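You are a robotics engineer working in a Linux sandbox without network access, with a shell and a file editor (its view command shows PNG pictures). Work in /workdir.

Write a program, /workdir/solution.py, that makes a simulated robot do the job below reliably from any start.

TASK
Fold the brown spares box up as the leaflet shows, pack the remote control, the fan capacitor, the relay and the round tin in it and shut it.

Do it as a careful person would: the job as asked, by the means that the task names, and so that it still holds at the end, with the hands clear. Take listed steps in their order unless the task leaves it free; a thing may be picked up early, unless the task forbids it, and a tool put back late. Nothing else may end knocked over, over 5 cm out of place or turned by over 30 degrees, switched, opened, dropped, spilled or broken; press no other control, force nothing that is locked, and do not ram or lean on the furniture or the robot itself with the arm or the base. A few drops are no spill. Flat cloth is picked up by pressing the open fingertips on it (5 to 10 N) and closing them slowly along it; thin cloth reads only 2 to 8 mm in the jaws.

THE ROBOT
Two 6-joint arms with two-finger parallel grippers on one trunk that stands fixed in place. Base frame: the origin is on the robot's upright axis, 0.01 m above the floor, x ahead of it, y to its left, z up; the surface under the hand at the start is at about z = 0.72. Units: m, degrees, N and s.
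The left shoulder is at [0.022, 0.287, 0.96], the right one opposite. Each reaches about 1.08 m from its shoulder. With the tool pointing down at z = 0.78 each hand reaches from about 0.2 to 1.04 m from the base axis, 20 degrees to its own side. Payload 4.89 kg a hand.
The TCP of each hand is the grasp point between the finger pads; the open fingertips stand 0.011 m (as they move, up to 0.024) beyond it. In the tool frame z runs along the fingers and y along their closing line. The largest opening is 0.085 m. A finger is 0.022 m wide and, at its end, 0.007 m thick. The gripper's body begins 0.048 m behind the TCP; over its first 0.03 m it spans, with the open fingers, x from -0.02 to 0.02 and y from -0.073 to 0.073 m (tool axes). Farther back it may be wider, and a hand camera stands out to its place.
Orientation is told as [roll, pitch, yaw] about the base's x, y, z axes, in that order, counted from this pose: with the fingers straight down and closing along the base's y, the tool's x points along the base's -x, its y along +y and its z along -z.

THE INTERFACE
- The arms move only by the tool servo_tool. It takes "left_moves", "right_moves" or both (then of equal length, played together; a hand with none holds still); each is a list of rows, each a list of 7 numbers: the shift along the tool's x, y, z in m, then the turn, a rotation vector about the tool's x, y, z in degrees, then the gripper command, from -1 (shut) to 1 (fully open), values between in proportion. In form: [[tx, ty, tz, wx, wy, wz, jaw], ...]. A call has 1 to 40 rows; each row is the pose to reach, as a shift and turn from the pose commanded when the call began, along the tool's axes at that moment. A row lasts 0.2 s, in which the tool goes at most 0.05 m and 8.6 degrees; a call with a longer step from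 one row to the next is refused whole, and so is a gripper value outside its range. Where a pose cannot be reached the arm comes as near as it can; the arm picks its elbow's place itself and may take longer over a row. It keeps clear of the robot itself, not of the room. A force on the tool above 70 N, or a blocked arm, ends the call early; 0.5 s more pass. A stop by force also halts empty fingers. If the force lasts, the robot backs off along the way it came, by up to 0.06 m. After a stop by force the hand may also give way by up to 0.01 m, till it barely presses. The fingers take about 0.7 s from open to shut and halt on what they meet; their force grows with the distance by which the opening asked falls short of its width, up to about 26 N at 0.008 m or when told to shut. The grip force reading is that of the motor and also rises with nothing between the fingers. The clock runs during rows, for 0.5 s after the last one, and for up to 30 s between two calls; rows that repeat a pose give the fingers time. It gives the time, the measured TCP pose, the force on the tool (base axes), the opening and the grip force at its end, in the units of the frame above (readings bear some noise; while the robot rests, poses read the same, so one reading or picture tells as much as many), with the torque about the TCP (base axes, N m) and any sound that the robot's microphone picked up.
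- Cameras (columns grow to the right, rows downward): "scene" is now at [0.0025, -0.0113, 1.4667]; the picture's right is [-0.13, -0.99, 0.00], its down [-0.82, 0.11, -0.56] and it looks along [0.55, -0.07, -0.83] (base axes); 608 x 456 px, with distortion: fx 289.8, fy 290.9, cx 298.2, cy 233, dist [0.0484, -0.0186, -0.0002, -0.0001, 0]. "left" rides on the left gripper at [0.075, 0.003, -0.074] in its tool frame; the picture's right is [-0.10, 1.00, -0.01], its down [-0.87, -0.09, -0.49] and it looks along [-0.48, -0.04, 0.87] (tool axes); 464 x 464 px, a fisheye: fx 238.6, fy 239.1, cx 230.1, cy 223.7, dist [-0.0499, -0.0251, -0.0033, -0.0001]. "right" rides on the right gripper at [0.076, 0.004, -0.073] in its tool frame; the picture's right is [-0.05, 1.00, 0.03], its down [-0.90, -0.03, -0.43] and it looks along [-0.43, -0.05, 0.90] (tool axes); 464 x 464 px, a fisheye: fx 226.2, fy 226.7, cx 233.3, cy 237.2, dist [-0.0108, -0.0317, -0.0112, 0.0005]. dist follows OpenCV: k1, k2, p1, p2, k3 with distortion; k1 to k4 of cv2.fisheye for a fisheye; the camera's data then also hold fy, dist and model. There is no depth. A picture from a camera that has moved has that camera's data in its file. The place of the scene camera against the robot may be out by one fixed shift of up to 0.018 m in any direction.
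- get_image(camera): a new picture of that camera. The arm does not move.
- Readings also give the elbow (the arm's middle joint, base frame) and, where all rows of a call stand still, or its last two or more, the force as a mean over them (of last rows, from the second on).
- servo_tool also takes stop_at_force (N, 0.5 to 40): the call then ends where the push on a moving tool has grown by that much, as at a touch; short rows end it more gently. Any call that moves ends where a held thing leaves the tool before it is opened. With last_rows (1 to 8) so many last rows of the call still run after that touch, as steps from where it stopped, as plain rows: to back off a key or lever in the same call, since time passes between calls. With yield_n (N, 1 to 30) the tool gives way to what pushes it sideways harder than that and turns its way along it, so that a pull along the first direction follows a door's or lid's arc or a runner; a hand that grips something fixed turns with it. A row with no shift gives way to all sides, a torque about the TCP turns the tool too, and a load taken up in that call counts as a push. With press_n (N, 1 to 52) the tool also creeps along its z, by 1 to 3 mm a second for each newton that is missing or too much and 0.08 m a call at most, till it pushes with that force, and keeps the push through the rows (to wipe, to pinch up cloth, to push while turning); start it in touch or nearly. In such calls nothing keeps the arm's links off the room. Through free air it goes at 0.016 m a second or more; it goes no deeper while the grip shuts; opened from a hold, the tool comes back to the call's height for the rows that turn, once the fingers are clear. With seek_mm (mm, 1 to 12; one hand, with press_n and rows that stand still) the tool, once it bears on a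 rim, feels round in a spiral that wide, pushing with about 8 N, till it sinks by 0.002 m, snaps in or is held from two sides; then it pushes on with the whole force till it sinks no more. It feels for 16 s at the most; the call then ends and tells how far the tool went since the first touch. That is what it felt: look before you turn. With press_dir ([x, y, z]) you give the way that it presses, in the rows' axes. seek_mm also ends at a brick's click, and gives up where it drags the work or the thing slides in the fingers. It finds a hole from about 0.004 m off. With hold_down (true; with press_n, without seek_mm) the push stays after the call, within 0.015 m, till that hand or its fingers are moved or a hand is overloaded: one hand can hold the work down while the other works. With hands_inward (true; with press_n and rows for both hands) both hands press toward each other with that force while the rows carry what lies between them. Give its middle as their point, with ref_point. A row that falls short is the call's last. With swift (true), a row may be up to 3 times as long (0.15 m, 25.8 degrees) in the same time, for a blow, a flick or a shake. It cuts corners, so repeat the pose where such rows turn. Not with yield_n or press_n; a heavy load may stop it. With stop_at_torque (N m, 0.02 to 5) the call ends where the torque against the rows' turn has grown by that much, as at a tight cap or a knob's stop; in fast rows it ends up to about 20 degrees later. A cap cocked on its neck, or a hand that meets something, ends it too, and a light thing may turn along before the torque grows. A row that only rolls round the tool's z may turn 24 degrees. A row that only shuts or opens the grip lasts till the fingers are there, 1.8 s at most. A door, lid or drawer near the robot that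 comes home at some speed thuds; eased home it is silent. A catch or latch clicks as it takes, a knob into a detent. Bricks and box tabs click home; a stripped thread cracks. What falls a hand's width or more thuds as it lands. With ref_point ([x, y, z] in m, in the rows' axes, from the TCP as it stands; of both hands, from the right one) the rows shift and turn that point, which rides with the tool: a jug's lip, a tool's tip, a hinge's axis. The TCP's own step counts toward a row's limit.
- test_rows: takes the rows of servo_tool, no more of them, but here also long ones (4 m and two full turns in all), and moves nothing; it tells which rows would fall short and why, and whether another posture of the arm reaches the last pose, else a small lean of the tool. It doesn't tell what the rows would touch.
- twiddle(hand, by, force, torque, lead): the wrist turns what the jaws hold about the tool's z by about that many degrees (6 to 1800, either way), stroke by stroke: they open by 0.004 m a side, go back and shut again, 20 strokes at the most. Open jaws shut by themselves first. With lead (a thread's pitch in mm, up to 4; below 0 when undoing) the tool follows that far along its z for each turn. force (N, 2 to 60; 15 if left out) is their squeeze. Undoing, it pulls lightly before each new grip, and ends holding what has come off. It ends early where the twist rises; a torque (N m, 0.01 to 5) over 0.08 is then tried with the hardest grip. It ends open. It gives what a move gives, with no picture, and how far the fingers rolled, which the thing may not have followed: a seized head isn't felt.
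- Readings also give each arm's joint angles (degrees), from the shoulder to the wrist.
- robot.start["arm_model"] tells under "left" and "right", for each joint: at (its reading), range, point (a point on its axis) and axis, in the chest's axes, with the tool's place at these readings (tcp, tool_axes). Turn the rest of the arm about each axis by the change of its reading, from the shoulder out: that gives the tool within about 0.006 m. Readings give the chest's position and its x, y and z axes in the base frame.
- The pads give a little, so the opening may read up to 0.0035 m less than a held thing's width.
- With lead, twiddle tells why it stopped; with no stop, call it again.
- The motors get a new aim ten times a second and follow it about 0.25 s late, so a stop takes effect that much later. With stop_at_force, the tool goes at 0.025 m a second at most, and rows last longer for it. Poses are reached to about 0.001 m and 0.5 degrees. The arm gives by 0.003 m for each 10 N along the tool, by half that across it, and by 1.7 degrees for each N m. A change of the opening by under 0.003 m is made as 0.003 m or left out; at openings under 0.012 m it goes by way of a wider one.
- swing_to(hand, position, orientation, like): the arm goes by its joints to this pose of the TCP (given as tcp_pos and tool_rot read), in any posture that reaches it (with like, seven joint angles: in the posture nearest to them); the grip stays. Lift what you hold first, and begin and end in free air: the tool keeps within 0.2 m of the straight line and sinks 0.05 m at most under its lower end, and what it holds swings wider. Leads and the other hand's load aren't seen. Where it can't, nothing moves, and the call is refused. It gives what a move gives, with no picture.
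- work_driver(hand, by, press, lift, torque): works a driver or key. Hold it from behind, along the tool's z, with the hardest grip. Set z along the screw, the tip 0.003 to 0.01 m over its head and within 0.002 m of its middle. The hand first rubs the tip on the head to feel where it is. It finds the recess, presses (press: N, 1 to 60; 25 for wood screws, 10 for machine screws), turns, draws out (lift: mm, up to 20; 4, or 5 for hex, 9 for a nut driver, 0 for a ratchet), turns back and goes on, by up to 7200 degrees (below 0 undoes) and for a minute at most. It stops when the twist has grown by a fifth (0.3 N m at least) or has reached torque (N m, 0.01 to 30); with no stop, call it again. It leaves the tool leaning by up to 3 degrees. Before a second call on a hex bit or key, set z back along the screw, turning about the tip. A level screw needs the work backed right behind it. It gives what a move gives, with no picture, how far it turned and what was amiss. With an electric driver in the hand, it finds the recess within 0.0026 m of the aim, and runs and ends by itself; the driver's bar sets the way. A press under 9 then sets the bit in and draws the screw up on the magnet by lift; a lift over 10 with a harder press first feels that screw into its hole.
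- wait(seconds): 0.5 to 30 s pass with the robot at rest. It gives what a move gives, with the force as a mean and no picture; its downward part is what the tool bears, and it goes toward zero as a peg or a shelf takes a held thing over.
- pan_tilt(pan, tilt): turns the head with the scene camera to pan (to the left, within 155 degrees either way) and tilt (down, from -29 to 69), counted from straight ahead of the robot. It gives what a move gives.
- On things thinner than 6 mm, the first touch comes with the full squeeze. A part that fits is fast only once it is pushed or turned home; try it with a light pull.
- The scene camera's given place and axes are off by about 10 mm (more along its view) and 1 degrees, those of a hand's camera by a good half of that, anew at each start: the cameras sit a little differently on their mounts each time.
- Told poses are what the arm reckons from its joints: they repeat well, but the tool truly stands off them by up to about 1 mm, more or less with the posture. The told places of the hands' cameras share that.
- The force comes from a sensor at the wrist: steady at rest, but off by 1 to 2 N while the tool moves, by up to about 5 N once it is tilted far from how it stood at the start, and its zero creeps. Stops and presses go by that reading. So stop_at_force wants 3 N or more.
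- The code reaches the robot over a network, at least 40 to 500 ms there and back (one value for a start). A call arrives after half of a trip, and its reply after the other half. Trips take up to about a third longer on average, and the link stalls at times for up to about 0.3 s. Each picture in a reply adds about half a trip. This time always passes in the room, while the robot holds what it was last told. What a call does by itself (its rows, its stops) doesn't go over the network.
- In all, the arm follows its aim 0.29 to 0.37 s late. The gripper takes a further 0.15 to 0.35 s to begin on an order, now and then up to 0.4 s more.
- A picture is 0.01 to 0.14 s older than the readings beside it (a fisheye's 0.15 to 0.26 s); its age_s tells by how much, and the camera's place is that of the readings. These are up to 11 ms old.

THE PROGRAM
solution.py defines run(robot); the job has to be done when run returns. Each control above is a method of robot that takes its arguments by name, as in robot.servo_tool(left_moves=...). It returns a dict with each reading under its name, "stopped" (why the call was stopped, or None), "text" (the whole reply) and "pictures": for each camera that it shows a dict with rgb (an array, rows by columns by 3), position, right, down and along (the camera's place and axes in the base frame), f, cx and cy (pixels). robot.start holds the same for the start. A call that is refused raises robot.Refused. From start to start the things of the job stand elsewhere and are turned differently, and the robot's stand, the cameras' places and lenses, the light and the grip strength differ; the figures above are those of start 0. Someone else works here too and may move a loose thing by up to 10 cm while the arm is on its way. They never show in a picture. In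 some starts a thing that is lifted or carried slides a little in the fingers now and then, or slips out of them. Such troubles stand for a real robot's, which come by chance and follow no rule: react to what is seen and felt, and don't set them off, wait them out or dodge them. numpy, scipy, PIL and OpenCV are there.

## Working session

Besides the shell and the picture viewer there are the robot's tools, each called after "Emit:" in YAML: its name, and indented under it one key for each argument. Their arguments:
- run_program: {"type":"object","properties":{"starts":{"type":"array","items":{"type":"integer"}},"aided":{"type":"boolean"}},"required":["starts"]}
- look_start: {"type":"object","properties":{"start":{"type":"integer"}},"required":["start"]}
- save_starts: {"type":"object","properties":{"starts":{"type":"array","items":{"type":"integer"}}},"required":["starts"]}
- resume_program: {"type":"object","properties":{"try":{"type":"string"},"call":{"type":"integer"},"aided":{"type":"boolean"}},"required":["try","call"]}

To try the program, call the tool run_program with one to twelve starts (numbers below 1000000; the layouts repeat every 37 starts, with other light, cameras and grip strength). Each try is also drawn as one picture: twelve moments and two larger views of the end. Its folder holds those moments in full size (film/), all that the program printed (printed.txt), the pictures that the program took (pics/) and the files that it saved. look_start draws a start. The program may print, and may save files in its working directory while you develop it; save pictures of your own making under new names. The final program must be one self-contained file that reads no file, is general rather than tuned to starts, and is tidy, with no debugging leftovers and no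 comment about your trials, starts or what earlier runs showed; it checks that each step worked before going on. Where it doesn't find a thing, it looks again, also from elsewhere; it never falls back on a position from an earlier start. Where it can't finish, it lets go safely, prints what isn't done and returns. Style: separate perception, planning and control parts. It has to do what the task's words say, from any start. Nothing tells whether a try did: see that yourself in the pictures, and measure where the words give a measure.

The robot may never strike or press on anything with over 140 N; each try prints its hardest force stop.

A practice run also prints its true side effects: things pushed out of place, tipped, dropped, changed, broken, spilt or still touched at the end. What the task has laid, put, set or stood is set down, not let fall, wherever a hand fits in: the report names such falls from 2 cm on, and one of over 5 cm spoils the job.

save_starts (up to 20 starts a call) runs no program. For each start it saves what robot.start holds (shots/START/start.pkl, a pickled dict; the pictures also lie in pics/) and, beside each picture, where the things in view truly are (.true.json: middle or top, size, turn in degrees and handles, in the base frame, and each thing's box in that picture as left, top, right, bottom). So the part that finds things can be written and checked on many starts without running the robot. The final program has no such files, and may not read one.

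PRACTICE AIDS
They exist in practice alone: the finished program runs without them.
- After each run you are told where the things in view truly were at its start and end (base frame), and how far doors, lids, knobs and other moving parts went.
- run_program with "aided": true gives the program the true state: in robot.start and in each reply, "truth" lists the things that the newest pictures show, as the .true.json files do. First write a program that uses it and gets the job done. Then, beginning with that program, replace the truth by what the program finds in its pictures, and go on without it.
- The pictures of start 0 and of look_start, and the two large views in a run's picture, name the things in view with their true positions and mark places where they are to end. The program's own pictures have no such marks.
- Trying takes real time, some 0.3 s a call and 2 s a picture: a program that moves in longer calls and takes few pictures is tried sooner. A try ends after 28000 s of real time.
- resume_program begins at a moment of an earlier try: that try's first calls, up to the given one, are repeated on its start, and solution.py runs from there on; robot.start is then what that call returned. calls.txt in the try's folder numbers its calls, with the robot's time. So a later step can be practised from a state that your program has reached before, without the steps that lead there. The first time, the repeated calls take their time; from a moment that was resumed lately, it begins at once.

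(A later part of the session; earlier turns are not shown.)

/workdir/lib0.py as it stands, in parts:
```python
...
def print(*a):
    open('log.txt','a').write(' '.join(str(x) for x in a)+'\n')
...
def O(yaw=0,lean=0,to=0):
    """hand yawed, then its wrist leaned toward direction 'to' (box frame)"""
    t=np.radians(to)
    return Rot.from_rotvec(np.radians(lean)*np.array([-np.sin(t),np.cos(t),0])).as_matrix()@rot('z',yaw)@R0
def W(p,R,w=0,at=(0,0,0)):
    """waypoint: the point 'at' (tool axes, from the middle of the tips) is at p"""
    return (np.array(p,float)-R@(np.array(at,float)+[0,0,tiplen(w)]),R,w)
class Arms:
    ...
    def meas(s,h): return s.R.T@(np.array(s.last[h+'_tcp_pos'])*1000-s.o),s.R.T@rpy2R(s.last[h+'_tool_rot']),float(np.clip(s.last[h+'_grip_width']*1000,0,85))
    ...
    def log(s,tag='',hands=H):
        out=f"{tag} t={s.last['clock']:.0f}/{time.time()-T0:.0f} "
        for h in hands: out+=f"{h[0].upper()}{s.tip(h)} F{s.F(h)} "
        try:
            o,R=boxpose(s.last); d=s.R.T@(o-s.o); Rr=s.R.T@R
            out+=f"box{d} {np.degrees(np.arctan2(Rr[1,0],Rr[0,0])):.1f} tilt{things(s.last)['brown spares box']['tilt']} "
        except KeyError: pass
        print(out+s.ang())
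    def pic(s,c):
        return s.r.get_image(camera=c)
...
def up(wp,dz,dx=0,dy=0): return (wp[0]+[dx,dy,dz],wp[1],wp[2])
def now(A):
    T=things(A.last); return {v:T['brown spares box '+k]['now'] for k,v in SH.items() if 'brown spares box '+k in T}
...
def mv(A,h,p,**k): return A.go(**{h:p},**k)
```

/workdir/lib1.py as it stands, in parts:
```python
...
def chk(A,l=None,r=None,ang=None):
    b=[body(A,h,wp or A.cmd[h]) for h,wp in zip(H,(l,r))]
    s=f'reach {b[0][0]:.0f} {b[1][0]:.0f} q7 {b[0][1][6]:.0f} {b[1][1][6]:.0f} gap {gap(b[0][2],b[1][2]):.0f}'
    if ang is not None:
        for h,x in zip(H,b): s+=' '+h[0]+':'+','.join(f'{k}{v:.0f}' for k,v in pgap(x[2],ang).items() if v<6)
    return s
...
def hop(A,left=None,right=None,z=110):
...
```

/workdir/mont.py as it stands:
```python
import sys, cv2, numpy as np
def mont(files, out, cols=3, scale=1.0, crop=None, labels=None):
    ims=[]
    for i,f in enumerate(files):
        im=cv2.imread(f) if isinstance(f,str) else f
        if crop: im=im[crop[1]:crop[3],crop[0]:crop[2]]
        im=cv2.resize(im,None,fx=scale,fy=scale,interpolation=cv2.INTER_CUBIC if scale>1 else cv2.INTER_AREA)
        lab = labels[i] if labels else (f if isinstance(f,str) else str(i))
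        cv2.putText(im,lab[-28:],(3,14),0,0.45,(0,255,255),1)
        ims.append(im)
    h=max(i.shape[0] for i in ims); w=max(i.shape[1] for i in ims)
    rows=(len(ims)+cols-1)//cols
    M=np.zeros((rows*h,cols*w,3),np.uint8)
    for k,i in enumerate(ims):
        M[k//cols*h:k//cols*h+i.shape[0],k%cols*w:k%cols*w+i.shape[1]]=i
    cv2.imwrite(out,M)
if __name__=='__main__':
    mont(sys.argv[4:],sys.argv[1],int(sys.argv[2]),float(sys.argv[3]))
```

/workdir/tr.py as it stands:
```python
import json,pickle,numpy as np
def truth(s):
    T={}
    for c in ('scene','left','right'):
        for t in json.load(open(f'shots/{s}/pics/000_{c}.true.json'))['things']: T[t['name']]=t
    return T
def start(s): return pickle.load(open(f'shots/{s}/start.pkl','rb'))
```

```bash
cd /workdir && for n in 5 4 3 2 1; do ./L $n 250; done; ls runs/031_start6 runs/031_start6/pics runs/004_start26/pics; tail -12 runs/031_start6/calls.txt | cut -c1-200
```

```text
runs/027_start6
start t=202/1 L[-0.3 45.2  6.3] F[-0.5  2.2 19. ] R[  -1.4 -206.4   49.7] F[ 0.7  0.1 -1.6] box[0. 0. 0.] -0.0 tilt0 LS=77.4 RS=78.1 LFE=83.2 FW=50.6 WT=-0.5 IW=1.1 LBE=-0.8 RBE=-0.9
  hop gap 203 reach 289 421 q7 -64 -121 gap 212 l:None-1,LS4,LBE-8 r:
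up t=216/19 R[   0.5 -104.5   82.3] F[ 1.1 -0.4 -1.5] box[-0.2 -0.1  0. ] 0.0 tilt0 LS=77.1 RS=78.0 LFE=88.9 RFE=89.0 FW=87.5 WT=3.4 IW=2.8 LBE=-0.8 RBE=-0.9
b30 t=217/21 R[  1.  -80.8  79.6] F[ 1.2 -3.1  2.1] box[-0.2 -0.1  0. ] 0.0 tilt0 LS=77.0 RS=77.9 LFE=105.6 RFE=106.7 FW=93.6 WT=11.1 IW=9.4 LBE=-0.8 RBE=-0.9
b60 t=219/23 R[  0.9 -61.3  64.4] F[ 0.5 -1.7  3.4] box[-0.2 -0.1  0. ] 0.0 tilt0 LS=76.8 RS=77.6 LFE=111.2 RFE=114.0 FW=94.6 WT=37.3 IW=13.5 LBE=-0.8 RBE=-0.9
b90 t=221/26 R[  0.9 -52.7  49. ] F[ 1.1 -2.1 10. ] box[-0.3 -0.2  0. ] 0.1 tilt0 LS=79.9 RS=79.8 LFE=115.1 RFE=115.2 FW=94.1 WT=52.1 IW=25.2 LBE=-0.8 RBE=-0.9
reach 289 219 q7 -64 -114 gap 51
b105 w50.4/49.0 f7.2 t=223/30 R[  0.9 -51.   45.2] F[ 0.2 -2.7 18. ] box[-0.3 -0.2  0. ] 0.1 tilt0 LS=81.3 RS=81.3 LFE=115.1 RFE=115.3 FW=93.6 WT=45.7 IW=40.7 LBE=-0.8 RBE=-0.9
reach 289 205 q7 -64 -115 gap 52
b120 w45.2/43.3 f10.8 t=225/32 R[  0.8 -50.5  45.9] F[-1.8 -0.9 27.3] box[-0.3 -0.2  0. ] 0.1 tilt0 LS=82.2 RS=82.2 LFE=114.3 RFE=114.5 FW=92.9 WT=41.8 IW=49.4 LBE=-0.8 RBE=-0.9
reach 289 180 q7 -64 -115 gap 50
b135 w41.2/35.7 f20.9 t=228/36 R[  0.8 -51.8  47.2] F[-2.2  1.8 33.2] box[-0.3 -0.2  0. ] 0.1 tilt0 LS=83.4 RS=83.4 LFE=112.2 RFE=112.4 FW=92.3 WT=31.2 IW=66.4 LBE=-0.8 RBE=-0.9
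reach 289 152 q7 -64 -115 gap 48
b150 w37.6/27.4 f32.0 t=230/40 R[  0.9 -53.3  47.3] F[-2.3  3.1 40.1] box[-0.3 -0.2  0. ] 0.1 tilt0 LS=84.8 RS=84.8 LFE=108.9 RFE=109.1 FW=91.6 WT=20.0 IW=83.7 LBE=-0.8 RBE=-0.9
reach 289 123 q7 -64 -114 gap 45
   !! ['stopped in row 5 (right hand): the held thing left the tool; the commanded pose is now the measured one']
ABORT t=233/44 L[-0.2 45.5  6.9] F[-0.7 -0.5  2.5] R[  0.6 -62.9  20.1] F[ 1.1 -2.1  0.9] box[0.1 0.6 0. ] 0.2 tilt0 LS=87.1 RS=87.1 LFE=89.5 RFE=89.5 FW=89.3 WT=51.7 IW=109.7 LBE=-0.8 RBE=-0.9
runs/028_start6
start w20.3 f3.9 t=233/49 R[  0.2 -63.5  20.1] F[ 1.1 -2.1  0.9] box[0. 0. 0.] 0.0 tilt0 LS=87.1 RS=87.1 LFE=89.5 RFE=89.5 FW=89.3 WT=51.7 IW=109.7 LBE=-0.8 RBE=-0.9
sq20 w18.7 f4.2 t=234/51 R[ -0.  -62.5  19.8] F[ 0.1 -1.4  0.4] box[0.1 1.6 0. ] -0.1 tilt0 LS=87.2 RS=87.2 LFE=89.6 RFE=89.6 FW=89.5 WT=51.9 IW=112.4 LBE=-0.8 RBE=-0.9
sq16 w16.4 f2.9 t=236/55 R[ -0.3 -64.8  20.6] F[0.8 2.3 0.1] box[-0.2  0.3  0.3] -0.2 tilt0 LS=87.4 RS=87.4 LFE=89.6 RFE=89.6 FW=89.8 WT=51.1 IW=116.4 LBE=-0.8 RBE=-0.9 BW=0.3
sq12 w12.8 f7.7 t=238/59 R[ -0.5 -66.8  21.2] F[ 1.3 -1.3  1.7] box[0. 0. 0.] 0.0 tilt0 LS=87.6 RS=87.6 LFE=89.9 RFE=89.9 FW=90.4 WT=50.8 IW=122.0 LBE=-0.8 RBE=-0.9
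sq8 w10.4 f11.3 t=240/63 R[ -0.8 -68.8  20.6] F[ 1.3 -1.5  0.5] box[-0.6 -0.9  0. ] -0.2 tilt0 LS=87.7 RS=87.7 LFE=90.0 RFE=90.0 FW=90.5 WT=55.4 IW=121.8 LBE=-0.8 RBE=-0.9
sq0 w9.2 f34.2 t=242/66 R[ -0.4 -68.6  20.5] F[ 1.   0.8 -0.2] box[-0.2  0.3  0. ] -0.2 tilt0 LS=87.8 RS=87.8 LFE=90.0 RFE=90.0 FW=90.5 WT=58.1 IW=121.3 LBE=-0.8 RBE=-0.9
dn18 w9.2 f33.7 t=243/69 R[ -0.5 -68.6  20.5] F[0.4 0.4 3.6] box[-0.2  0.3  0. ] -0.2 tilt0 LS=87.8 RS=87.8 LFE=90.0 RFE=90.0 FW=90.5 WT=58.4 IW=121.0 LBE=-0.8 RBE=-0.9
dn16 w9.2 f34.3 t=244/71 R[ -0.5 -68.6  20.5] F[ 0.4 -0.7  7.8] box[-0.2  0.3  0. ] -0.2 tilt0 LS=87.8 RS=87.8 LFE=90.0 RFE=90.0 FW=90.5 WT=58.6 IW=120.9 LBE=-0.8 RBE=-0.9
dn14 w9.2 f34.1 t=245/73 R[ -0.5 -68.6  20.5] F[-0.3 -2.3 11.4] box[-0.2  0.3  0. ] -0.2 tilt0 LS=87.8 RS=87.8 LFE=90.0 RFE=90.0 FW=90.5 WT=58.7 IW=120.7 LBE=-0.8 RBE=-0.9
dn12 w9.2 f34.3 t=246/75 R[ -0.5 -68.6  20.4] F[-0.8 -3.6 15.3] box[-0.2  0.3  0. ] -0.2 tilt0 LS=87.8 RS=87.8 LFE=90.0 RFE=90.0 FW=90.5 WT=58.9 IW=120.6 LBE=-0.8 RBE=-0.9
open w30.1 f1.0 t=248/78 R[ -0.5 -68.3  21.9] F[0.  1.7 2.1] box[-0.7 -2.5  0. ] -0.2 tilt0 LS=87.7 RS=87.7 LFE=89.5 RFE=89.5 FW=88.8 WT=48.6 IW=108.4 LBE=-0.8 RBE=-0.9
out w30.1 f0.1 t=250/81 R[ -0.8 -68.9 103.1] F[ 0.9  0.  -1.2] box[-0.2 -6.7  0. ] -0.2 tilt0 LS=81.3 RS=80.7 LFE=83.3 RFE=86.3 FW=53.9 WT=32.8 IW=70.9 LBE=-0.8 RBE=-0.8
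runs/029_start6
start w20.3 f3.9 t=233/5 L[-0.1 45.   6.9] F[-0.7 -0.5  2.5] R[  0.2 -63.5  20.1] F[ 1.1 -2.1  0.9] box[0. 0. 0.] 0.0 tilt0 LS=87.1 RS=87.1 LFE=89.5 RFE=89.5 FW=89.3 WT=51.7 IW=109.7 LBE=-0.8 RBE=-0.9
sq w9.2 f22.4 t=236/12 L[-0.3 44.5  7. ] F[-1.  -2.1  2.8] R[ -0.5 -67.8  20.2] F[ 1.6  2.1 -0.4] box[-0.3  0.5  0. ] -0.2 tilt0 LS=87.7 RS=87.7 LFE=90.0 RFE=90.0 FW=90.5 WT=58.5 IW=120.9 LBE=-0.8 RBE=-0.9 BW=0.3
  hop gap 14 reach 447 115 q7 -114 -114 gap 24 l: r:FW-1,WT-0,IW-0
dn58 w9.2 f22.2 t=242/25 L[-65.1 -67.   61.9] F[-0.3 -1.1  2.5] R[ -0.6 -68.1  21.2] F[ 0.5  0.3 -0.6] box[-0.3  0.5  1.7] -0.2 tilt0 LS=87.9 RS=87.9 LFE=90.0 RFE=90.0 FW=90.5 WT=59.5 IW=120.0 LBE=-0.8 RBE=-0.9 BW=-0.9
dn55 w9.2 f22.4 t=244/28 L[-65.2 -66.9  60.3] F[-0.7 -1.2  4.6] R[ -0.4 -68.1  20.3] F[ 1.2  0.7 -2.4] box[-0.3  0.5  1. ] -0.2 tilt1 LS=87.9 RS=87.9 LFE=90.0 RFE=90.0 FW=90.5 WT=59.5 IW=119.9 LBE=-0.8 RBE=-0.9 BW=-0.5
dn52 w9.2 f23.0 t=245/30 L[-64.6 -66.8  59.7] F[-1.4 -2.  10. ] R[ -0.  -68.1  20.2] F[ 3.   1.3 -2.5] box[-0.2  0.3  0.7] -0.2 tilt0 LS=87.9 RS=87.9 LFE=90.0 RFE=90.0 FW=90.5 WT=59.6 IW=119.9 LBE=-0.8 RBE=-0.9 BW=-0.4
dn49 w9.2 f22.8 t=246/32 L[-64.5 -66.8  59.6] F[-2.1 -2.6 16.8] R[ -0.1 -68.1  20. ] F[ 3.2  1.4 -3.4] box[-0.2  0.3  0.7] -0.2 tilt0 LS=88.0 RS=88.0 LFE=90.0 RFE=90.0 FW=90.5 WT=59.7 IW=119.8 LBE=-0.8 RBE=-0.9 BW=-0.3
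dn46 w9.2 f22.7 t=248/35 L[-64.3 -66.7  59.6] F[-4.6 -1.3 23.3] R[  0.1 -68.3  19.5] F[ 4.1  1.6 -4.3] box[-0.2  0.3  0. ] -0.2 tilt0 LS=88.0 RS=88.0 LFE=90.0 RFE=90.0 FW=90.5 WT=60.0 IW=119.5 LBE=-0.8 RBE=-0.9 BW=-0.2
dn43 w9.2 f23.0 t=249/37 L[-64.3 -66.6  59.5] F[-3.9 -2.8 30.7] R[  0.  -68.4  19.5] F[ 4.2  2.2 -4.7] box[-0.2  0.3  0. ] -0.2 tilt0 LS=88.0 RS=88.0 LFE=90.0 RFE=90.0 FW=90.5 WT=60.4 IW=119.1 LBE=-0.8 RBE=-0.9
up w9.2 f23.0 t=250/41 L[-64.2 -67.   93.3] F[-0.3 -0.9  0.4] R[ -0.6 -68.1  21.1] F[ 0.8  1.  -0.5] box[-0.3  0.5  1.7] -0.2 tilt0 LS=88.0 RS=88.0 LFE=90.0 RFE=90.0 FW=90.5 WT=60.5 IW=119.0 LBE=-0.8 RBE=-0.9 BW=-0.7
open w30.4 f0.9 t=252/43 L[-64.2 -66.9  93.4] F[-0.  -1.2  0.1] R[ -0.7 -67.9  22.8] F[0.3 1.2 1. ] box[-0.4 -6.4  0. ] 0.0 tilt0 LS=87.6 RS=87.6 LFE=89.4 RFE=89.4 FW=88.1 WT=47.7 IW=102.8 LBE=-0.8 RBE=-0.9
out w30.1 f0.1 t=253/45 L[-64.3 -67.   93.3] F[-0.2 -1.1  0.3] R[ -0.6 -68.5 111.9] F[ 0.7  0.7 -0.6] box[7.5 0.4 0. ] 3.0 tilt0 LS=81.7 RS=81.1 LFE=83.7 RFE=86.4 FW=54.0 WT=33.8 IW=70.6 LBE=-0.8 RBE=-0.8 BW=-0.3
runs/030_start6
start w20.3 f3.9 t=233/4 L[-0.1 45.   6.9] F[-0.7 -0.5  2.5] R[  0.2 -63.5  20.1] F[ 1.1 -2.1  0.9] box[0. 0. 0.] 0.0 tilt0 LS=87.1 RS=87.1 LFE=89.5 RFE=89.5 FW=89.3 WT=51.7 IW=109.7 LBE=-0.8 RBE=-0.9
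sq w15.1 f2.2 t=236/12 L[-0.3 44.5  6.9] F[-1.3 -2.1  2.4] R[ -0.4 -65.4  20.6] F[ 1.7  1.3 -0.6] box[-0.3  0.5  0. ] -0.2 tilt0 LS=87.5 RS=87.5 LFE=89.7 RFE=89.7 FW=90.1 WT=49.6 IW=119.3 LBE=-0.8 RBE=-0.9
  hop gap 14 reach 446 113 q7 -114 -114 gap 24 l: r:FW0,WT0,IW-1
dn55 w15.1 f3.0 t=244/26 L[-64.4 -65.   60.6] F[-1.2 -2.   6.1] R[ -0.7 -65.5  20.6] F[1.5 0.6 0. ] box[-1.4  0.2  0. ] 0.0 tilt0 LS=87.5 RS=87.5 LFE=89.7 RFE=89.7 FW=90.1 WT=49.0 IW=119.7 LBE=-0.8 RBE=-0.9
dn52 w15.1 f3.0 t=245/29 L[-64.3 -65.   60.3] F[-2.  -2.1 11.3] R[ -0.7 -65.5  20.6] F[ 1.6  0.6 -0.4] box[-1.4  0.2  0. ] 0.0 tilt0 LS=87.5 RS=87.5 LFE=89.7 RFE=89.7 FW=90.1 WT=49.1 IW=119.7 LBE=-0.8 RBE=-0.9
dn49 w15.1 f2.3 t=246/31 L[-64.7 -64.9  60.2] F[-2.7 -2.  18.7] R[ -0.8 -65.6  20.6] F[ 1.9  0.4 -0.3] box[-1.3  0.1  0. ] -0.1 tilt0 LS=87.6 RS=87.6 LFE=89.7 RFE=89.7 FW=90.1 WT=51.3 IW=118.0 LBE=-0.8 RBE=-0.9
dn46 w14.8 f1.8 t=248/33 L[-64.8 -64.3  59.4] F[-3.2 -1.6 24.5] R[ -0.8 -65.6  20.6] F[ 1.9  0.2 -0.2] box[-1.3  0.1  0. ] -0.1 tilt0 LS=87.9 RS=87.9 LFE=89.6 RFE=89.6 FW=90.0 WT=59.9 IW=110.2 LBE=-0.8 RBE=-0.9
   !! ['stopped in row 3 (right hand): the held thing left the tool; the commanded pose is now the measured one']
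dn43 w15.1 f2.8 t=250/36 L[-64.7 -64.2  59.2] F[-1.1 -1.   4. ] R[ -0.8 -65.6  20.8] F[ 0.4 -0.7  0.9] box[-1.1  0.5  0. ] 0.2 tilt0 LS=88.1 RS=88.1 LFE=89.5 RFE=89.5 FW=89.2 WT=69.8 IW=100.5 LBE=-0.8 RBE=-0.9
dn40 w14.8 f1.7 t=253/42 L[-64.4 -63.8  58.2] F[-6.1 -1.4 37.3] R[ -1.  -65.8  20.8] F[ 2.2  0.9 -1. ] box[-1.1  0.5  0. ] 0.2 tilt0 LS=88.3 RS=88.3 LFE=89.5 RFE=89.5 FW=89.1 WT=74.7 IW=96.2 LBE=-0.8 RBE=-0.9
sq w14.8 f16.7 t=254/44 L[-64.4 -63.9  58.2] F[-5.5 -1.7 37.5] R[ -1.  -65.9  20.8] F[0.4 5.5 1. ] box[-1.1  0.5  0. ] 0.2 tilt0 LS=88.3 RS=88.3 LFE=89.5 RFE=89.5 FW=89.1 WT=74.7 IW=96.3 LBE=-0.8 RBE=-0.9
sq w12.1 f22.3 t=256/48 L[-64.2 -63.8  58.6] F[-5.7 -1.1 38.2] R[ -0.8 -67.4  20.8] F[1.1 6.4 1. ] box[-0.7  0.3  0. ] -0.0 tilt0 LS=88.3 RS=88.3 LFE=89.7 RFE=89.7 FW=89.6 WT=70.1 IW=105.4 LBE=-0.8 RBE=-0.9
sq w9.2 f37.8 t=258/50 L[-64.2 -63.3  58.5] F[-5.2  0.5 37.5] R[ -0.7 -68.3  20.8] F[ 0.4 -0.2  3. ] box[-0.9  0.6  0. ] 0.2 tilt0 LS=88.4 RS=88.4 LFE=89.6 RFE=89.6 FW=90.0 WT=71.1 IW=109.1 LBE=-0.8 RBE=-0.9
up w9.2 f37.8 t=259/53 L[-65.  -65.1  91.3] F[-0.1 -1.6  0.6] R[ -0.3 -67.9  20.8] F[ 0.1 -1.6  4.2] box[-0.6  0.8  0. ] 0.0 tilt0 LS=88.4 RS=88.4 LFE=89.6 RFE=89.6 FW=90.0 WT=70.9 IW=109.2 LBE=-0.8 RBE=-0.9
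open w30.4 f0.9 t=261/56 L[-64.4 -64.7  92.5] F[-0.1 -1.1  0.4] R[ -0.4 -67.7  22.1] F[0.5 0.3 0.9] box[-0.4 -6.4  0. ] 0.0 tilt0 LS=87.9 RS=87.9 LFE=89.4 RFE=89.4 FW=87.9 WT=56.3 IW=95.6 LBE=-0.8 RBE=-0.9
out w30.1 f0.1 t=262/59 L[-64.5 -64.7  92.4] F[-0.3 -1.4  0.5] R[  0.7 -68.2 110.5] F[ 0.5  0.2 -0.5] box[2.8 1.2 0. ] 7.4 tilt0 LS=82.1 RS=81.1 LFE=83.4 RFE=86.3 FW=54.0 WT=40.5 IW=69.8 LBE=-0.8 RBE=-0.8 BW=0.5
runs/031_start6
start w20.3 f3.9 t=233/4 L[-0.1 45.   6.9] F[-0.7 -0.5  2.5] R[  0.2 -63.5  20.1] F[ 1.1 -2.1  0.9] box[0. 0. 0.] 0.0 tilt0 LS=87.1 RS=87.1 LFE=89.5 RFE=89.5 FW=89.3 WT=51.7 IW=109.7 LBE=-0.8 RBE=-0.9
sq w9.2 f32.8 t=236/13 L[-0.3 44.4  6.9] F[-0.9 -2.2  2.6] R[ -0.3 -68.6  19.8] F[ 1.7  1.6 -0.4] box[-0.2  0.3  0. ] -0.2 tilt0 LS=87.7 RS=87.7 LFE=90.0 RFE=90.0 FW=90.5 WT=58.2 IW=121.2 LBE=-0.8 RBE=-0.9
  hop gap 15 reach 446 115 q7 -114 -114 gap 24 l: r:FW0,WT-2,IW0
dn w9.2 f33.6 t=245/29 L[-63.9 -64.2  59.5] F[-4.6 -3.8 40.1] R[  0.1 -68.3  19.5] F[3.  2.6 0.1] box[-0.2  0.3  0. ] -0.2 tilt0 LS=87.9 RS=87.9 LFE=90.0 RFE=90.0 FW=90.5 WT=59.9 IW=119.6 LBE=-0.8 RBE=-0.9
loosen w10.8 f1.4 t=246/32 L[-63.9 -64.2  58.4] F[-4.3 -3.1 38.2] R[ -0.8 -67.7  21.5] F[-0.3  1.9 -0.2] box[-0.1  0.2  0. ] -0.2 tilt0 LS=88.3 RS=88.3 LFE=89.6 RFE=89.6 FW=89.8 WT=69.8 IW=107.8 LBE=-0.8 RBE=-0.9
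loosen w13.7 f0.2 t=248/36 L[-63.8 -64.1  58.4] F[-4.1 -3.4 38. ] R[ -0.6 -68.1  20.7] F[ 0.7 -0.5 -0.6] box[-0.1  0.2  0. ] -0.2 tilt0 LS=88.3 RS=88.3 LFE=89.6 RFE=89.6 FW=89.8 WT=70.2 IW=107.5 LBE=-0.8 RBE=-0.9
loosen w16.4 f0.0 t=250/38 L[-63.8 -64.1  58.4] F[-3.7 -3.2 37.9] R[ -0.1 -68.   20.2] F[ 0.8 -0.3 -0.5] box[-0.1  0.2  0. ] -0.2 tilt0 LS=88.3 RS=88.3 LFE=89.6 RFE=89.6 FW=89.8 WT=70.2 IW=107.4 LBE=-0.8 RBE=-0.9
up w15.7 f1.6 t=252/43 L[-64.4 -65.   94. ] F[-0.9 -1.3  0.4] R[  0.3 -67.6  20.1] F[ 0.6  0.  -0.3] box[-0.8 -2.3  0. ] -0.2 tilt0 LS=87.8 RS=87.8 LFE=89.6 RFE=89.6 FW=89.4 WT=61.4 IW=107.9 LBE=-0.8 RBE=-0.9
open w30.8 f0.6 t=254/46 L[-64.4 -65.1  94. ] F[-0.4 -1.3  0.6] R[  0.2 -67.3  21.4] F[0.6 0.8 1. ] box[-0.7 -6.1  0. ] -0.2 tilt0 LS=87.6 RS=87.6 LFE=89.4 RFE=89.4 FW=88.0 WT=54.0 IW=97.6 LBE=-0.8 RBE=-0.9
out w30.4 f0.1 t=255/48 L[-64.4 -65.1  93.8] F[-0.1 -1.6  0.8] R[ -0.1 -68.1 110.7] F[ 0.7  0.5 -0.2] box[ 3.1 -2.   0. ] 5.2 tilt0 LS=82.3 RS=81.7 LFE=84.1 RFE=86.5 FW=54.6 WT=38.7 IW=71.2 LBE=-0.8 RBE=-0.8 BW=0.4
runs/004_start26/pics:
000_left.json
000_left.png
000_right.json
000_right.png
000_scene.json
000_scene.png
002_left.json
002_left.png
004_left.json
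004_left.png
007_left.json
007_left.png
009_left.json
009_left.png
011_left.json
011_left.png
014_left.json
014_left.png
016_left.json
016_left.png
018_left.json
018_left.png
021_left.json
021_left.png
023_left.json
023_left.png

runs/031_start6:
calls.txt
film
film.png
log.txt
pics
printed.txt
solution.py

runs/031_start6/pics:
142_right.json
142_right.png
146_right.json
146_right.png
96 236.3 s servo_tool
97 237.3 s servo_tool
98 240.9 s servo_tool
99 244.6 s servo_tool
100 246.4 s servo_tool
101 248.4 s servo_tool
102 250.2 s servo_tool
103 250.3 s get_image
104 252.2 s servo_tool
105 254.0 s servo_tool
106 255.4 s servo_tool
107 255.4 s get_image
```

View /workdir/start0/pics/000_scene.png

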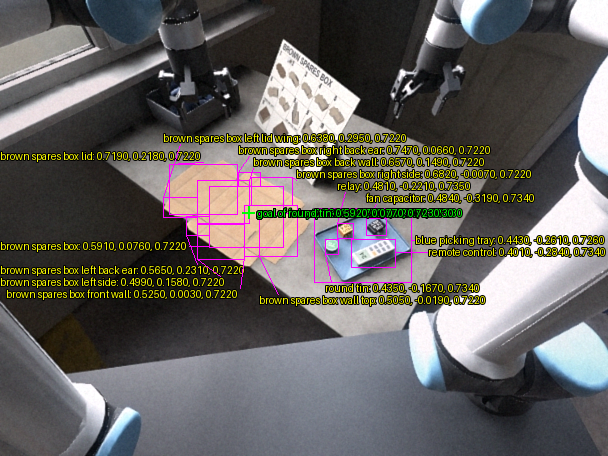

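```bash
cd /workdir && python3 -c "
import tr
T=tr.truth(6)
for k,v in T.items():
    if 'wall' in k or k=='brown spares box' or 'lid' in k or 'goal' in k: print(v)
"; python3 mont.py v/a.png 2 1.6 runs/031_start6/pics/142_right.png runs/031_start6/pics/146_right.png
```

```text
{'name': 'brown spares box', 'centre': [0.706, 0.164, 0.724], 'size': [0.193, 0.143, 0.003], 'yaw': -34.0, 'tilt': 0, 'foot_top_z': [0.723, 0.726], 'box': [409, 171, 463, 284]}
{'name': 'brown spares box left lid wing', 'centre': [0.722, 0.388, 0.724], 'handles': [[0.715, 0.408, 0.724]], 'moves': 'turns', 'axis': [0.56, 0.83, 0.0], 'pivot': [0.736, 0.374, 0.724], 'now': 0.0, 'shut_open': [90.0, 0.0], 'box': [468, 224, 478, 250]}
{'name': 'brown spares box back wall', 'centre': [0.761, 0.246, 0.724], 'moves': 'turns', 'axis': [0.83, -0.56, 0.0], 'pivot': [0.746, 0.224, 0.724], 'now': -0.0, 'shut_open': [90.0, 0.0], 'box': [431, 214, 469, 288]}
{'name': 'brown spares box lid', 'centre': [0.813, 0.323, 0.724], 'moves': 'turns', 'axis': [0.83, -0.56, 0.0], 'pivot': [0.775, 0.267, 0.724], 'now': -0.0, 'shut_open': [90.0, 0.0], 'box': [434, 229, 475, 304]}
{'name': 'brown spares box front wall', 'centre': [0.651, 0.083, 0.724], 'moves': 'turns', 'axis': [-0.83, 0.56, 0.0], 'pivot': [0.666, 0.105, 0.724], 'now': -0.0, 'shut_open': [90.0, 0.0], 'box': [394, 150, 454, 255]}
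{'name': 'brown spares box wall top', 'centre': [0.634, 0.058, 0.724], 'moves': 'turns', 'axis': [-0.83, 0.56, 0.0], 'pivot': [0.636, 0.061, 0.724], 'now': -0.0, 'shut_open': [90.0, 0.0], 'box': [394, 150, 448, 240]}
{'name': 'brown spares box lid flap', 'centre': [0.862, 0.396, 0.724], 'handles': [[0.87, 0.408, 0.724]], 'moves': 'turns', 'axis': [0.83, -0.56, 0.0], 'pivot': [0.85, 0.378, 0.724], 'now': 0.0, 'shut_open': [90.0, 0.0], 'box': [447, 251, 474, 300]}
```

View /workdir/v/a.png

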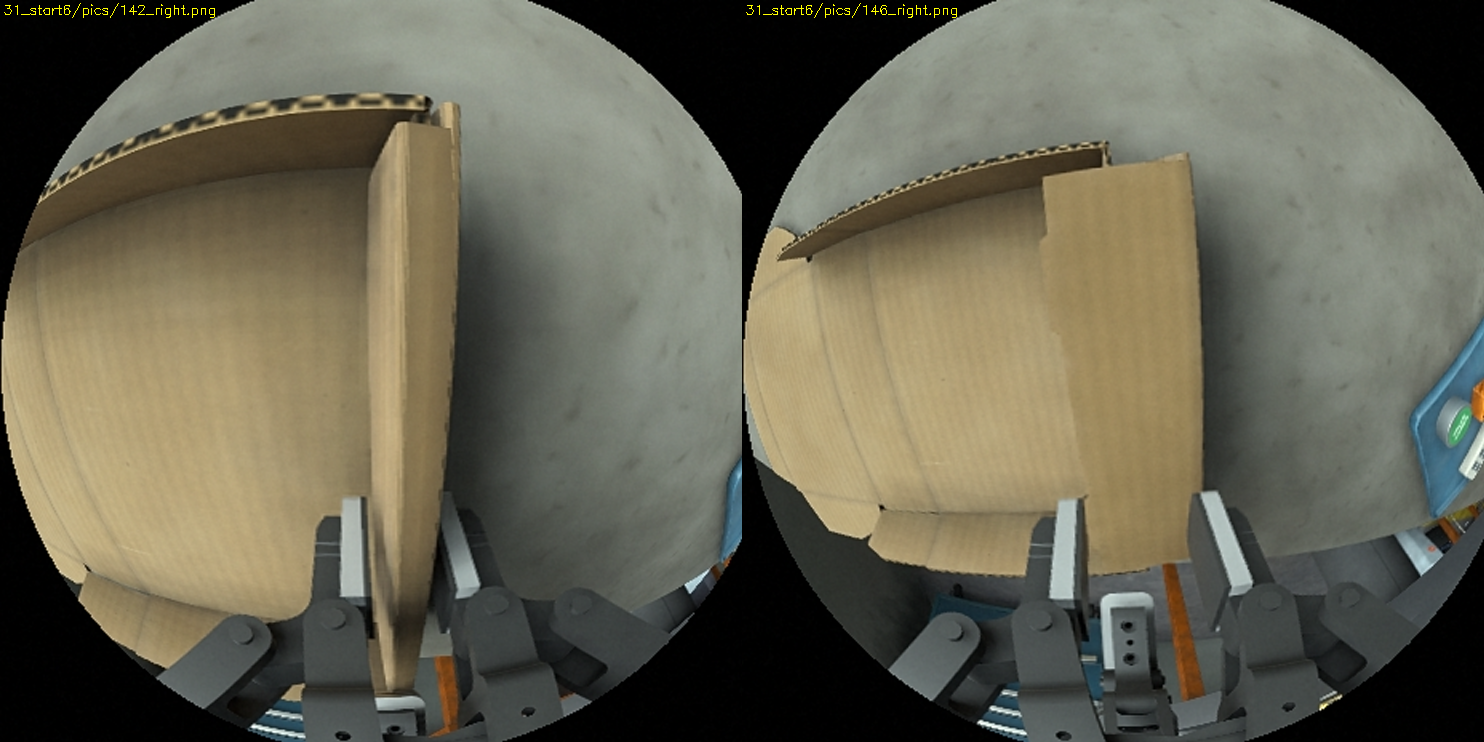

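```bash
cd /workdir && python3 mont.py v/a.png 4 0.8 runs/004_start26/pics/0{02,04,07,09,11,14,16,18}_left.png; cat runs/004_start26/pics/009_left.json | head -50
```

```text
{"position": [0.6259, 0.1973, 0.9774], "right": [-0.0377, 0.9965, 0.0747], "down": [0.3147, -0.059, 0.9474], "along": [0.9484, 0.0592, -0.3115], "f": 242.5, "cx": 227.0, "cy": 224.1, "fy": 243.0, "dist": [-0.057, -0.0135, -0.0054, 0.0007], "model": "fisheye", "age_s": 0.162}
```

View /workdir/v/a.png

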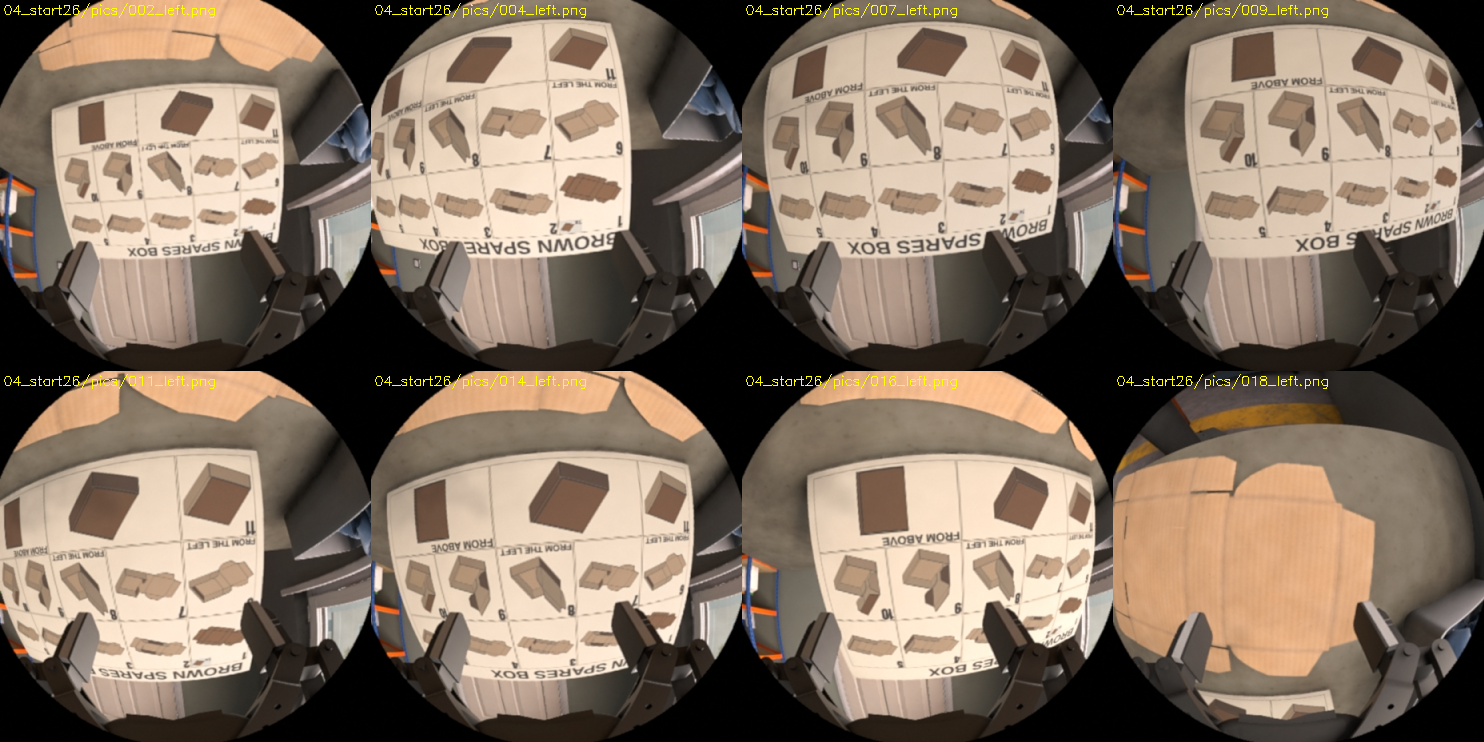

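```bash
cd /workdir && cat lib0.py lib1.py > solution.py && cat >> solution.py <<'EOF'
def run(robot):
    A=Arms(robot); h='right'; lg=lambda t:A.log(t+' w%.1f f%.1f'%(A.meas(h)[2],A.last[h+'_finger_force'])); lg('start')
    mv(A,h,W((0,-68.2,20),O(180),20),v=2,hold=1); lg('loosen')
    mv(A,h,W((50,-68.2,20),O(180),20),v=20)
    mv(A,h,W((50,-68.2,90),O(180),20),v=20)
    b=W((53,-55,70),O(-90),0); print(chk(A,r=b,ang=now(A)))
    hop(A,right=b); 
    b=W((53,-45,8),O(-90),0); print(chk(A,r=b,ang=now(A)))
    mv(A,h,b,v=10,hold=1); lg('in'); A.pic(h)
    for y in np.arange(-49,-60,-1.5):
        mv(A,h,W((53,y,8),O(-90),0),v=2); lg('y%.1f'%y)
    A.pic(h)
    mv(A,h,b,v=10); lg('back')
    mv(A,'left',up(A.cmd['left'],50),v=5); lg('up'); A.pic(h)
EOF
```

```text
(no output)
```

Emit:
resume_program:
  try: "031_start6"
  call: 100
  aided: true

```text
start 6: the program ran to its end; ended at 274 s after 18 calls; force stops 0; side effects: the hand isn't clear of spares box; picture: runs/032_start6/film.png
truly, at the start (base frame, m): brown spares box middle [0.706, 0.164, 0.724], turned -34.0 degrees; remote control middle [0.39, -0.173, 0.736], turned -148.0 degrees; brown spares box inside top [0.707, 0.166, 0.726], turned -34.0 degrees; fan capacitor middle [0.477, -0.215, 0.737], turned -2.0 degrees; relay middle [0.457, -0.154, 0.737], turned -102.0 degrees; round tin middle [0.471, -0.098, 0.736], turned -61.0 degrees; brown spares box left back ear middle [0.658, 0.314, 0.724], turned to 0.0 degrees (shut 90.0, open 0.0); brown spares box left side middle [0.603, 0.233, 0.724], turned to -0.0 degrees (shut 90.0, open 0.0); brown spares box left lid wing middle [0.722, 0.388, 0.724], turned to 0.0 degrees (shut 90.0, open 0.0); brown spares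 box back wall middle [0.761, 0.246, 0.724], turned to -0.0 degrees (shut 90.0, open 0.0); brown spares box left front ear middle [0.549, 0.152, 0.724], turned to -0.0 degrees (shut 90.0, open 0.0); brown spares box lid middle [0.813, 0.323, 0.724], turned to -0.0 degrees (shut 90.0, open 0.0); brown spares box front wall middle [0.651, 0.083, 0.724], turned to -0.0 degrees (shut 90.0, open 0.0); blue picking tray middle [0.433, -0.169, 0.729], turned -174.0 degrees; brown spares box wall top middle [0.634, 0.058, 0.724], turned to -0.0 degrees (shut 90.0, open 0.0); brown spares box lid flap middle [0.862, 0.396, 0.724], turned to 0.0 degrees (shut 90.0, open 0.0)
truly, at the end (base frame, m): brown spares box middle [0.703, 0.143, 0.724], turned -42.0 degrees; remote control middle [0.39, -0.173, 0.736], turned -148.0 degrees; brown spares box inside top [0.704, 0.144, 0.726], turned -42.0 degrees; fan capacitor middle [0.477, -0.215, 0.737], turned -2.0 degrees; relay middle [0.457, -0.154, 0.737], turned -102.0 degrees; round tin middle [0.471, -0.098, 0.736], turned -61.0 degrees; brown spares box right side middle [0.778, 0.076, 0.75], turned to 81.0 degrees (shut 90.0, open 0.0); brown spares box right front ear middle [0.71, 0.043, 0.755], turned to 86.2 degrees (shut 90.0, open 0.0); brown spares box left front ear middle [0.602, 0.137, 0.754], turned to 83.4 degrees (shut 90.0, open 0.0); brown spares box inner wall middle [0.651, 0.085, 0.781], turned to 70.4 degrees (shut 90.0, open 0.0); brown spares box front wall middle [0.645, 0.078, 0.746], turned to 54.0 degrees (shut 90.0, open 0.0); brown spares box left side middle [0.628, 0.21, 0.751], turned to 81.9 degrees (shut 90.0, open 0.0); brown spares box wall top middle [0.635, 0.066, 0.771], turned to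 39.8 degrees (shut 90.0, open 0.0); brown spares box right back ear middle [0.843, 0.149, 0.75], turned to -0.8 degrees (shut 90.0, open 0.0); brown spares box back wall middle [0.768, 0.216, 0.724], turned to -0.0 degrees (shut 90.0, open 0.0); brown spares box left back ear middle [0.692, 0.283, 0.75], turned to -0.8 degrees (shut 90.0, open 0.0)
truly, parts that move: brown spares box left back ear turns from 90 (shut) to 0 (open) degrees: 0 at the start, -0.8 to 0 on the way, -0.8 at the end; brown spares box left side turns from 90 (shut) to 0 (open) degrees: -0 at the start, -0 to 88.4 on the way, 81.9 at the end; brown spares box left lid wing turns from 90 (shut) to 0 (open) degrees: 0 at the start, 0 to 0 on the way, 0 at the end; brown spares box back wall turns from 90 (shut) to 0 (open) degrees: -0 at the start, -0.8 to 0.1 on the way, -0 at the end; brown spares box left front ear turns from 90 (shut) to 0 (open) degrees: -0 at the start, -0 to 90 on the way, 83.4 at the end; brown spares box lid turns from 90 (shut) to 0 (open) degrees: -0 at the start, -0 to -0 on the way, -0 at the end; brown spares box front wall turns from 90 (shut) to 0 (open) degrees: -0 at the start, -0 to 90.5 on the way, 54 at the end; brown spares box wall top turns from 90 (shut) to 0 (open) degrees: -0 at the start, -0 to 70.4 on the way, 39.8 at the end
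```

```bash
cd /workdir && ./L 1 250; d=$(ls -d runs/* | sort -V | tail -1); python3 mont.py v/a.png 3 1.2 $d/pics/*.png
```

```text
runs/032_start6
start w10.8 f3.0 t=246/31 L[-63.4 -64.6  58.7] F[-4.3 -3.1 38.2] R[ -0.6 -68.1  21.5] F[-0.3  1.9 -0.2] box[0. 0. 0.] 0.0 tilt0 LS=88.3 RS=88.3 LFE=89.6 RFE=89.6 FW=89.8 WT=69.8 IW=107.8 LBE=-0.8 RBE=-0.9
loosen w19.6 f0.2 t=248/34 L[-63.3 -64.5  58.7] F[-4.1 -3.4 38. ] R[  0.4 -68.3  19.5] F[ 0.6  0.2 -0.1] box[0. 0. 0.] 0.0 tilt0 LS=88.3 RS=88.3 LFE=89.6 RFE=89.6 FW=89.8 WT=70.2 IW=107.5 LBE=-0.8 RBE=-0.9
reach 448 82 q7 -114 153 gap 56 l:LFE5,FW2,WT2 r:
  hop gap 23 reach 448 82 q7 -114 153 gap 56 l:LFE5,FW2,WT2 r:
reach 448 79 q7 -114 154 gap 59 l:LFE5,FW2,WT2 r:None5,RFE2,FW6,WT1,IW-1
in w0.0 f30.6 t=262/54 L[-63.1 -64.5  58.7] F[-3.8 -3.1 37.8] R[ 53.2 -44.8   7.4] F[ 0.3 -0.   0.1] box[ 0.1 -0.2  0. ] 0.2 tilt0 LS=88.3 RS=88.3 LFE=89.6 RFE=89.6 FW=89.8 WT=70.4 IW=106.9 LBE=-0.8 RBE=-0.9
y-49.0 w0.0 f30.6 t=263/56 L[-63.1 -64.5  58.7] F[-3.9 -2.6 38.2] R[ 53.7 -49.2   7.7] F[ 1.1  0.7 -0.3] box[ 0.1 -0.2  0. ] 0.2 tilt0 LS=88.3 RS=88.3 LFE=89.6 RFE=89.6 FW=89.8 WT=70.4 IW=106.8 LBE=-0.8 RBE=-0.9
y-50.5 w0.0 f30.4 t=264/57 L[-63.1 -64.5  58.8] F[-2.  -2.5 37.5] R[ 53.6 -49.9   7.5] F[-0.4  3.9  0. ] box[ 0.1 -0.2  0. ] 0.2 tilt0 LS=88.3 RS=88.3 LFE=89.6 RFE=89.6 FW=89.7 WT=70.1 IW=107.1 LBE=-0.8 RBE=-0.9
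y-52.0 w0.0 f30.8 t=265/59 L[-63.1 -64.6  58.8] F[-1.8 -2.7 37.5] R[ 53.5 -50.4   7.3] F[0.3 5.  0.9] box[ 0.5 -0.4  0. ] -0.2 tilt0 LS=88.3 RS=88.3 LFE=89.6 RFE=89.6 FW=89.7 WT=70.1 IW=107.1 LBE=-0.8 RBE=-0.9
y-53.5 w0.0 f30.4 t=266/60 L[-63.1 -64.9  58.8] F[-1.6 -3.3 37.8] R[ 53.8 -52.    7.7] F[0.7 4.9 0. ] box[ 1.1 -1.2  0. ] -0.7 tilt0 LS=88.3 RS=88.3 LFE=89.6 RFE=89.6 FW=89.7 WT=70.0 IW=107.1 LBE=-0.8 RBE=-0.9 BW=-0.2
y-55.0 w0.0 f30.1 t=267/62 L[-62.9 -65.2  58.7] F[-1.2 -3.8 37.5] R[ 53.6 -53.3   7.7] F[ 0.1  4.9 -0.4] box[ 1.9 -2.1  0. ] -1.6 tilt0 LS=88.3 RS=88.3 LFE=89.6 RFE=89.6 FW=89.7 WT=70.0 IW=107.1 LBE=-0.8 RBE=-0.9
y-56.5 w0.0 f31.0 t=268/63 L[-62.8 -65.4  58.7] F[-1.7 -4.9 38.4] R[ 53.9 -55.5   7.6] F[ 1.4  6.1 -0.1] box[ 3.2 -3.9  0. ] -2.4 tilt0 LS=88.3 RS=88.3 LFE=89.6 RFE=89.6 FW=89.7 WT=70.0 IW=107.0 LBE=-0.8 RBE=-0.9
y-58.0 w0.0 f31.0 t=269/65 L[-62.8 -65.6  58.7] F[-1.  -4.8 37.8] R[ 53.6 -57.1   7.7] F[-0.2  5.2  0.2] box[ 3.6 -5.1  0. ] -3.0 tilt0 LS=88.3 RS=88.3 LFE=89.6 RFE=89.6 FW=89.7 WT=70.0 IW=107.0 LBE=-0.8 RBE=-0.9
y-59.5 w0.0 f30.2 t=270/66 L[-62.7 -65.8  58.7] F[-0.6 -5.1 37.4] R[ 53.6 -58.7   7.5] F[ 0.2  5.4 -0.3] box[ 4.5 -5.7  0. ] -3.5 tilt0 LS=88.3 RS=88.3 LFE=89.6 RFE=89.6 FW=89.7 WT=70.0 IW=107.0 LBE=-0.8 RBE=-0.9
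back w0.0 f30.4 t=271/69 L[-62.8 -65.5  58.7] F[-1.3 -4.7 37.7] R[ 53.5 -45.5   7.2] F[ 1.2 -0.5 -1.3] box[ 4.5 -5.7  0. ] -3.5 tilt0 LS=88.4 RS=88.4 LFE=89.8 RFE=89.8 FW=89.9 WT=70.3 IW=106.7 LBE=-0.8 RBE=-0.8
up w0.0 f30.8 t=274/73 L[-62.8 -64.7  92.7] F[-0.2 -1.6  0.8] R[ 54.  -45.    6.7] F[ 0.8 -0.5 -0.5] box[  3.4 -24.7   0. ] -6.4 tilt0 LS=81.9 RS=81.0 LFE=83.4 RFE=86.2 FW=54.0 WT=39.8 IW=70.4 LBE=-0.8 RBE=-0.8
```

View /workdir/v/a.png

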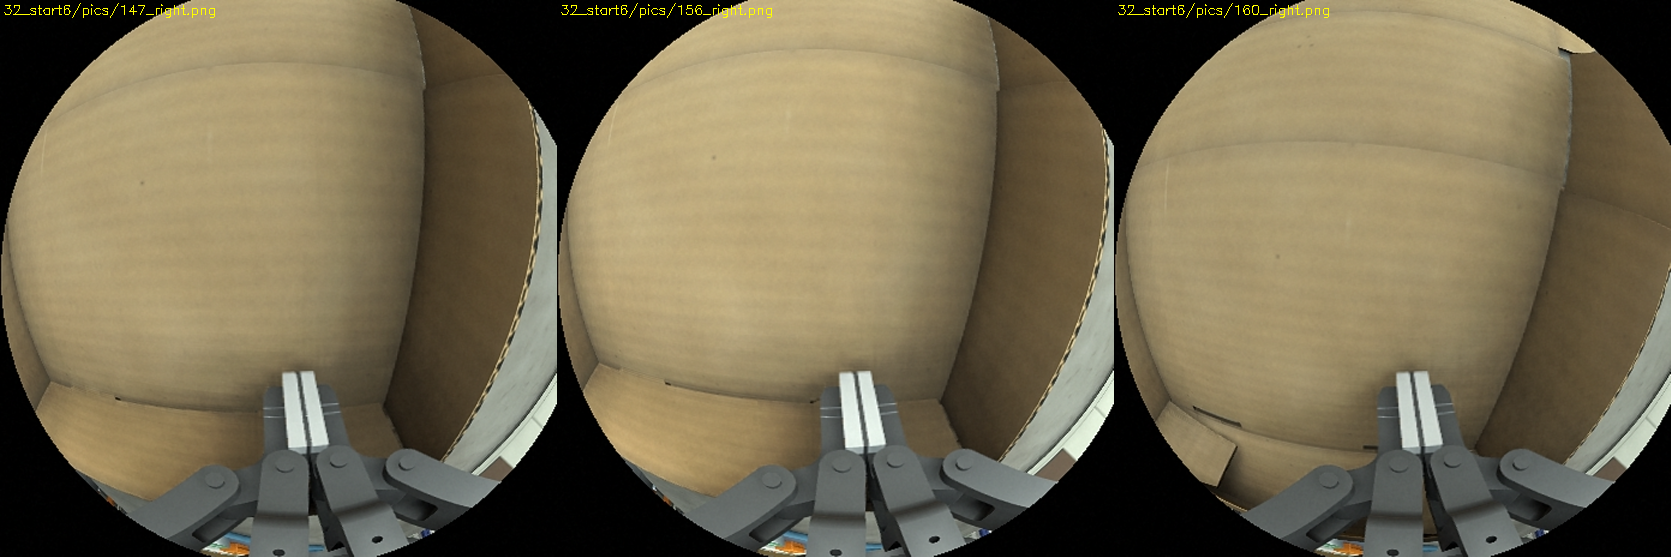

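```bash
cd /workdir && python3 -c "
import cv2,numpy as np
o=[]
for n in ('147','156','160'):
    im=cv2.imread(f'runs/032_start6/pics/{n}_right.png')[305:415,20:250]
    o.append(cv2.resize(im,None,fx=5,fy=4,interpolation=cv2.INTER_CUBIC))
cv2.imwrite('v/a.png',np.vstack(o))
"
```

```text
(no output)
```

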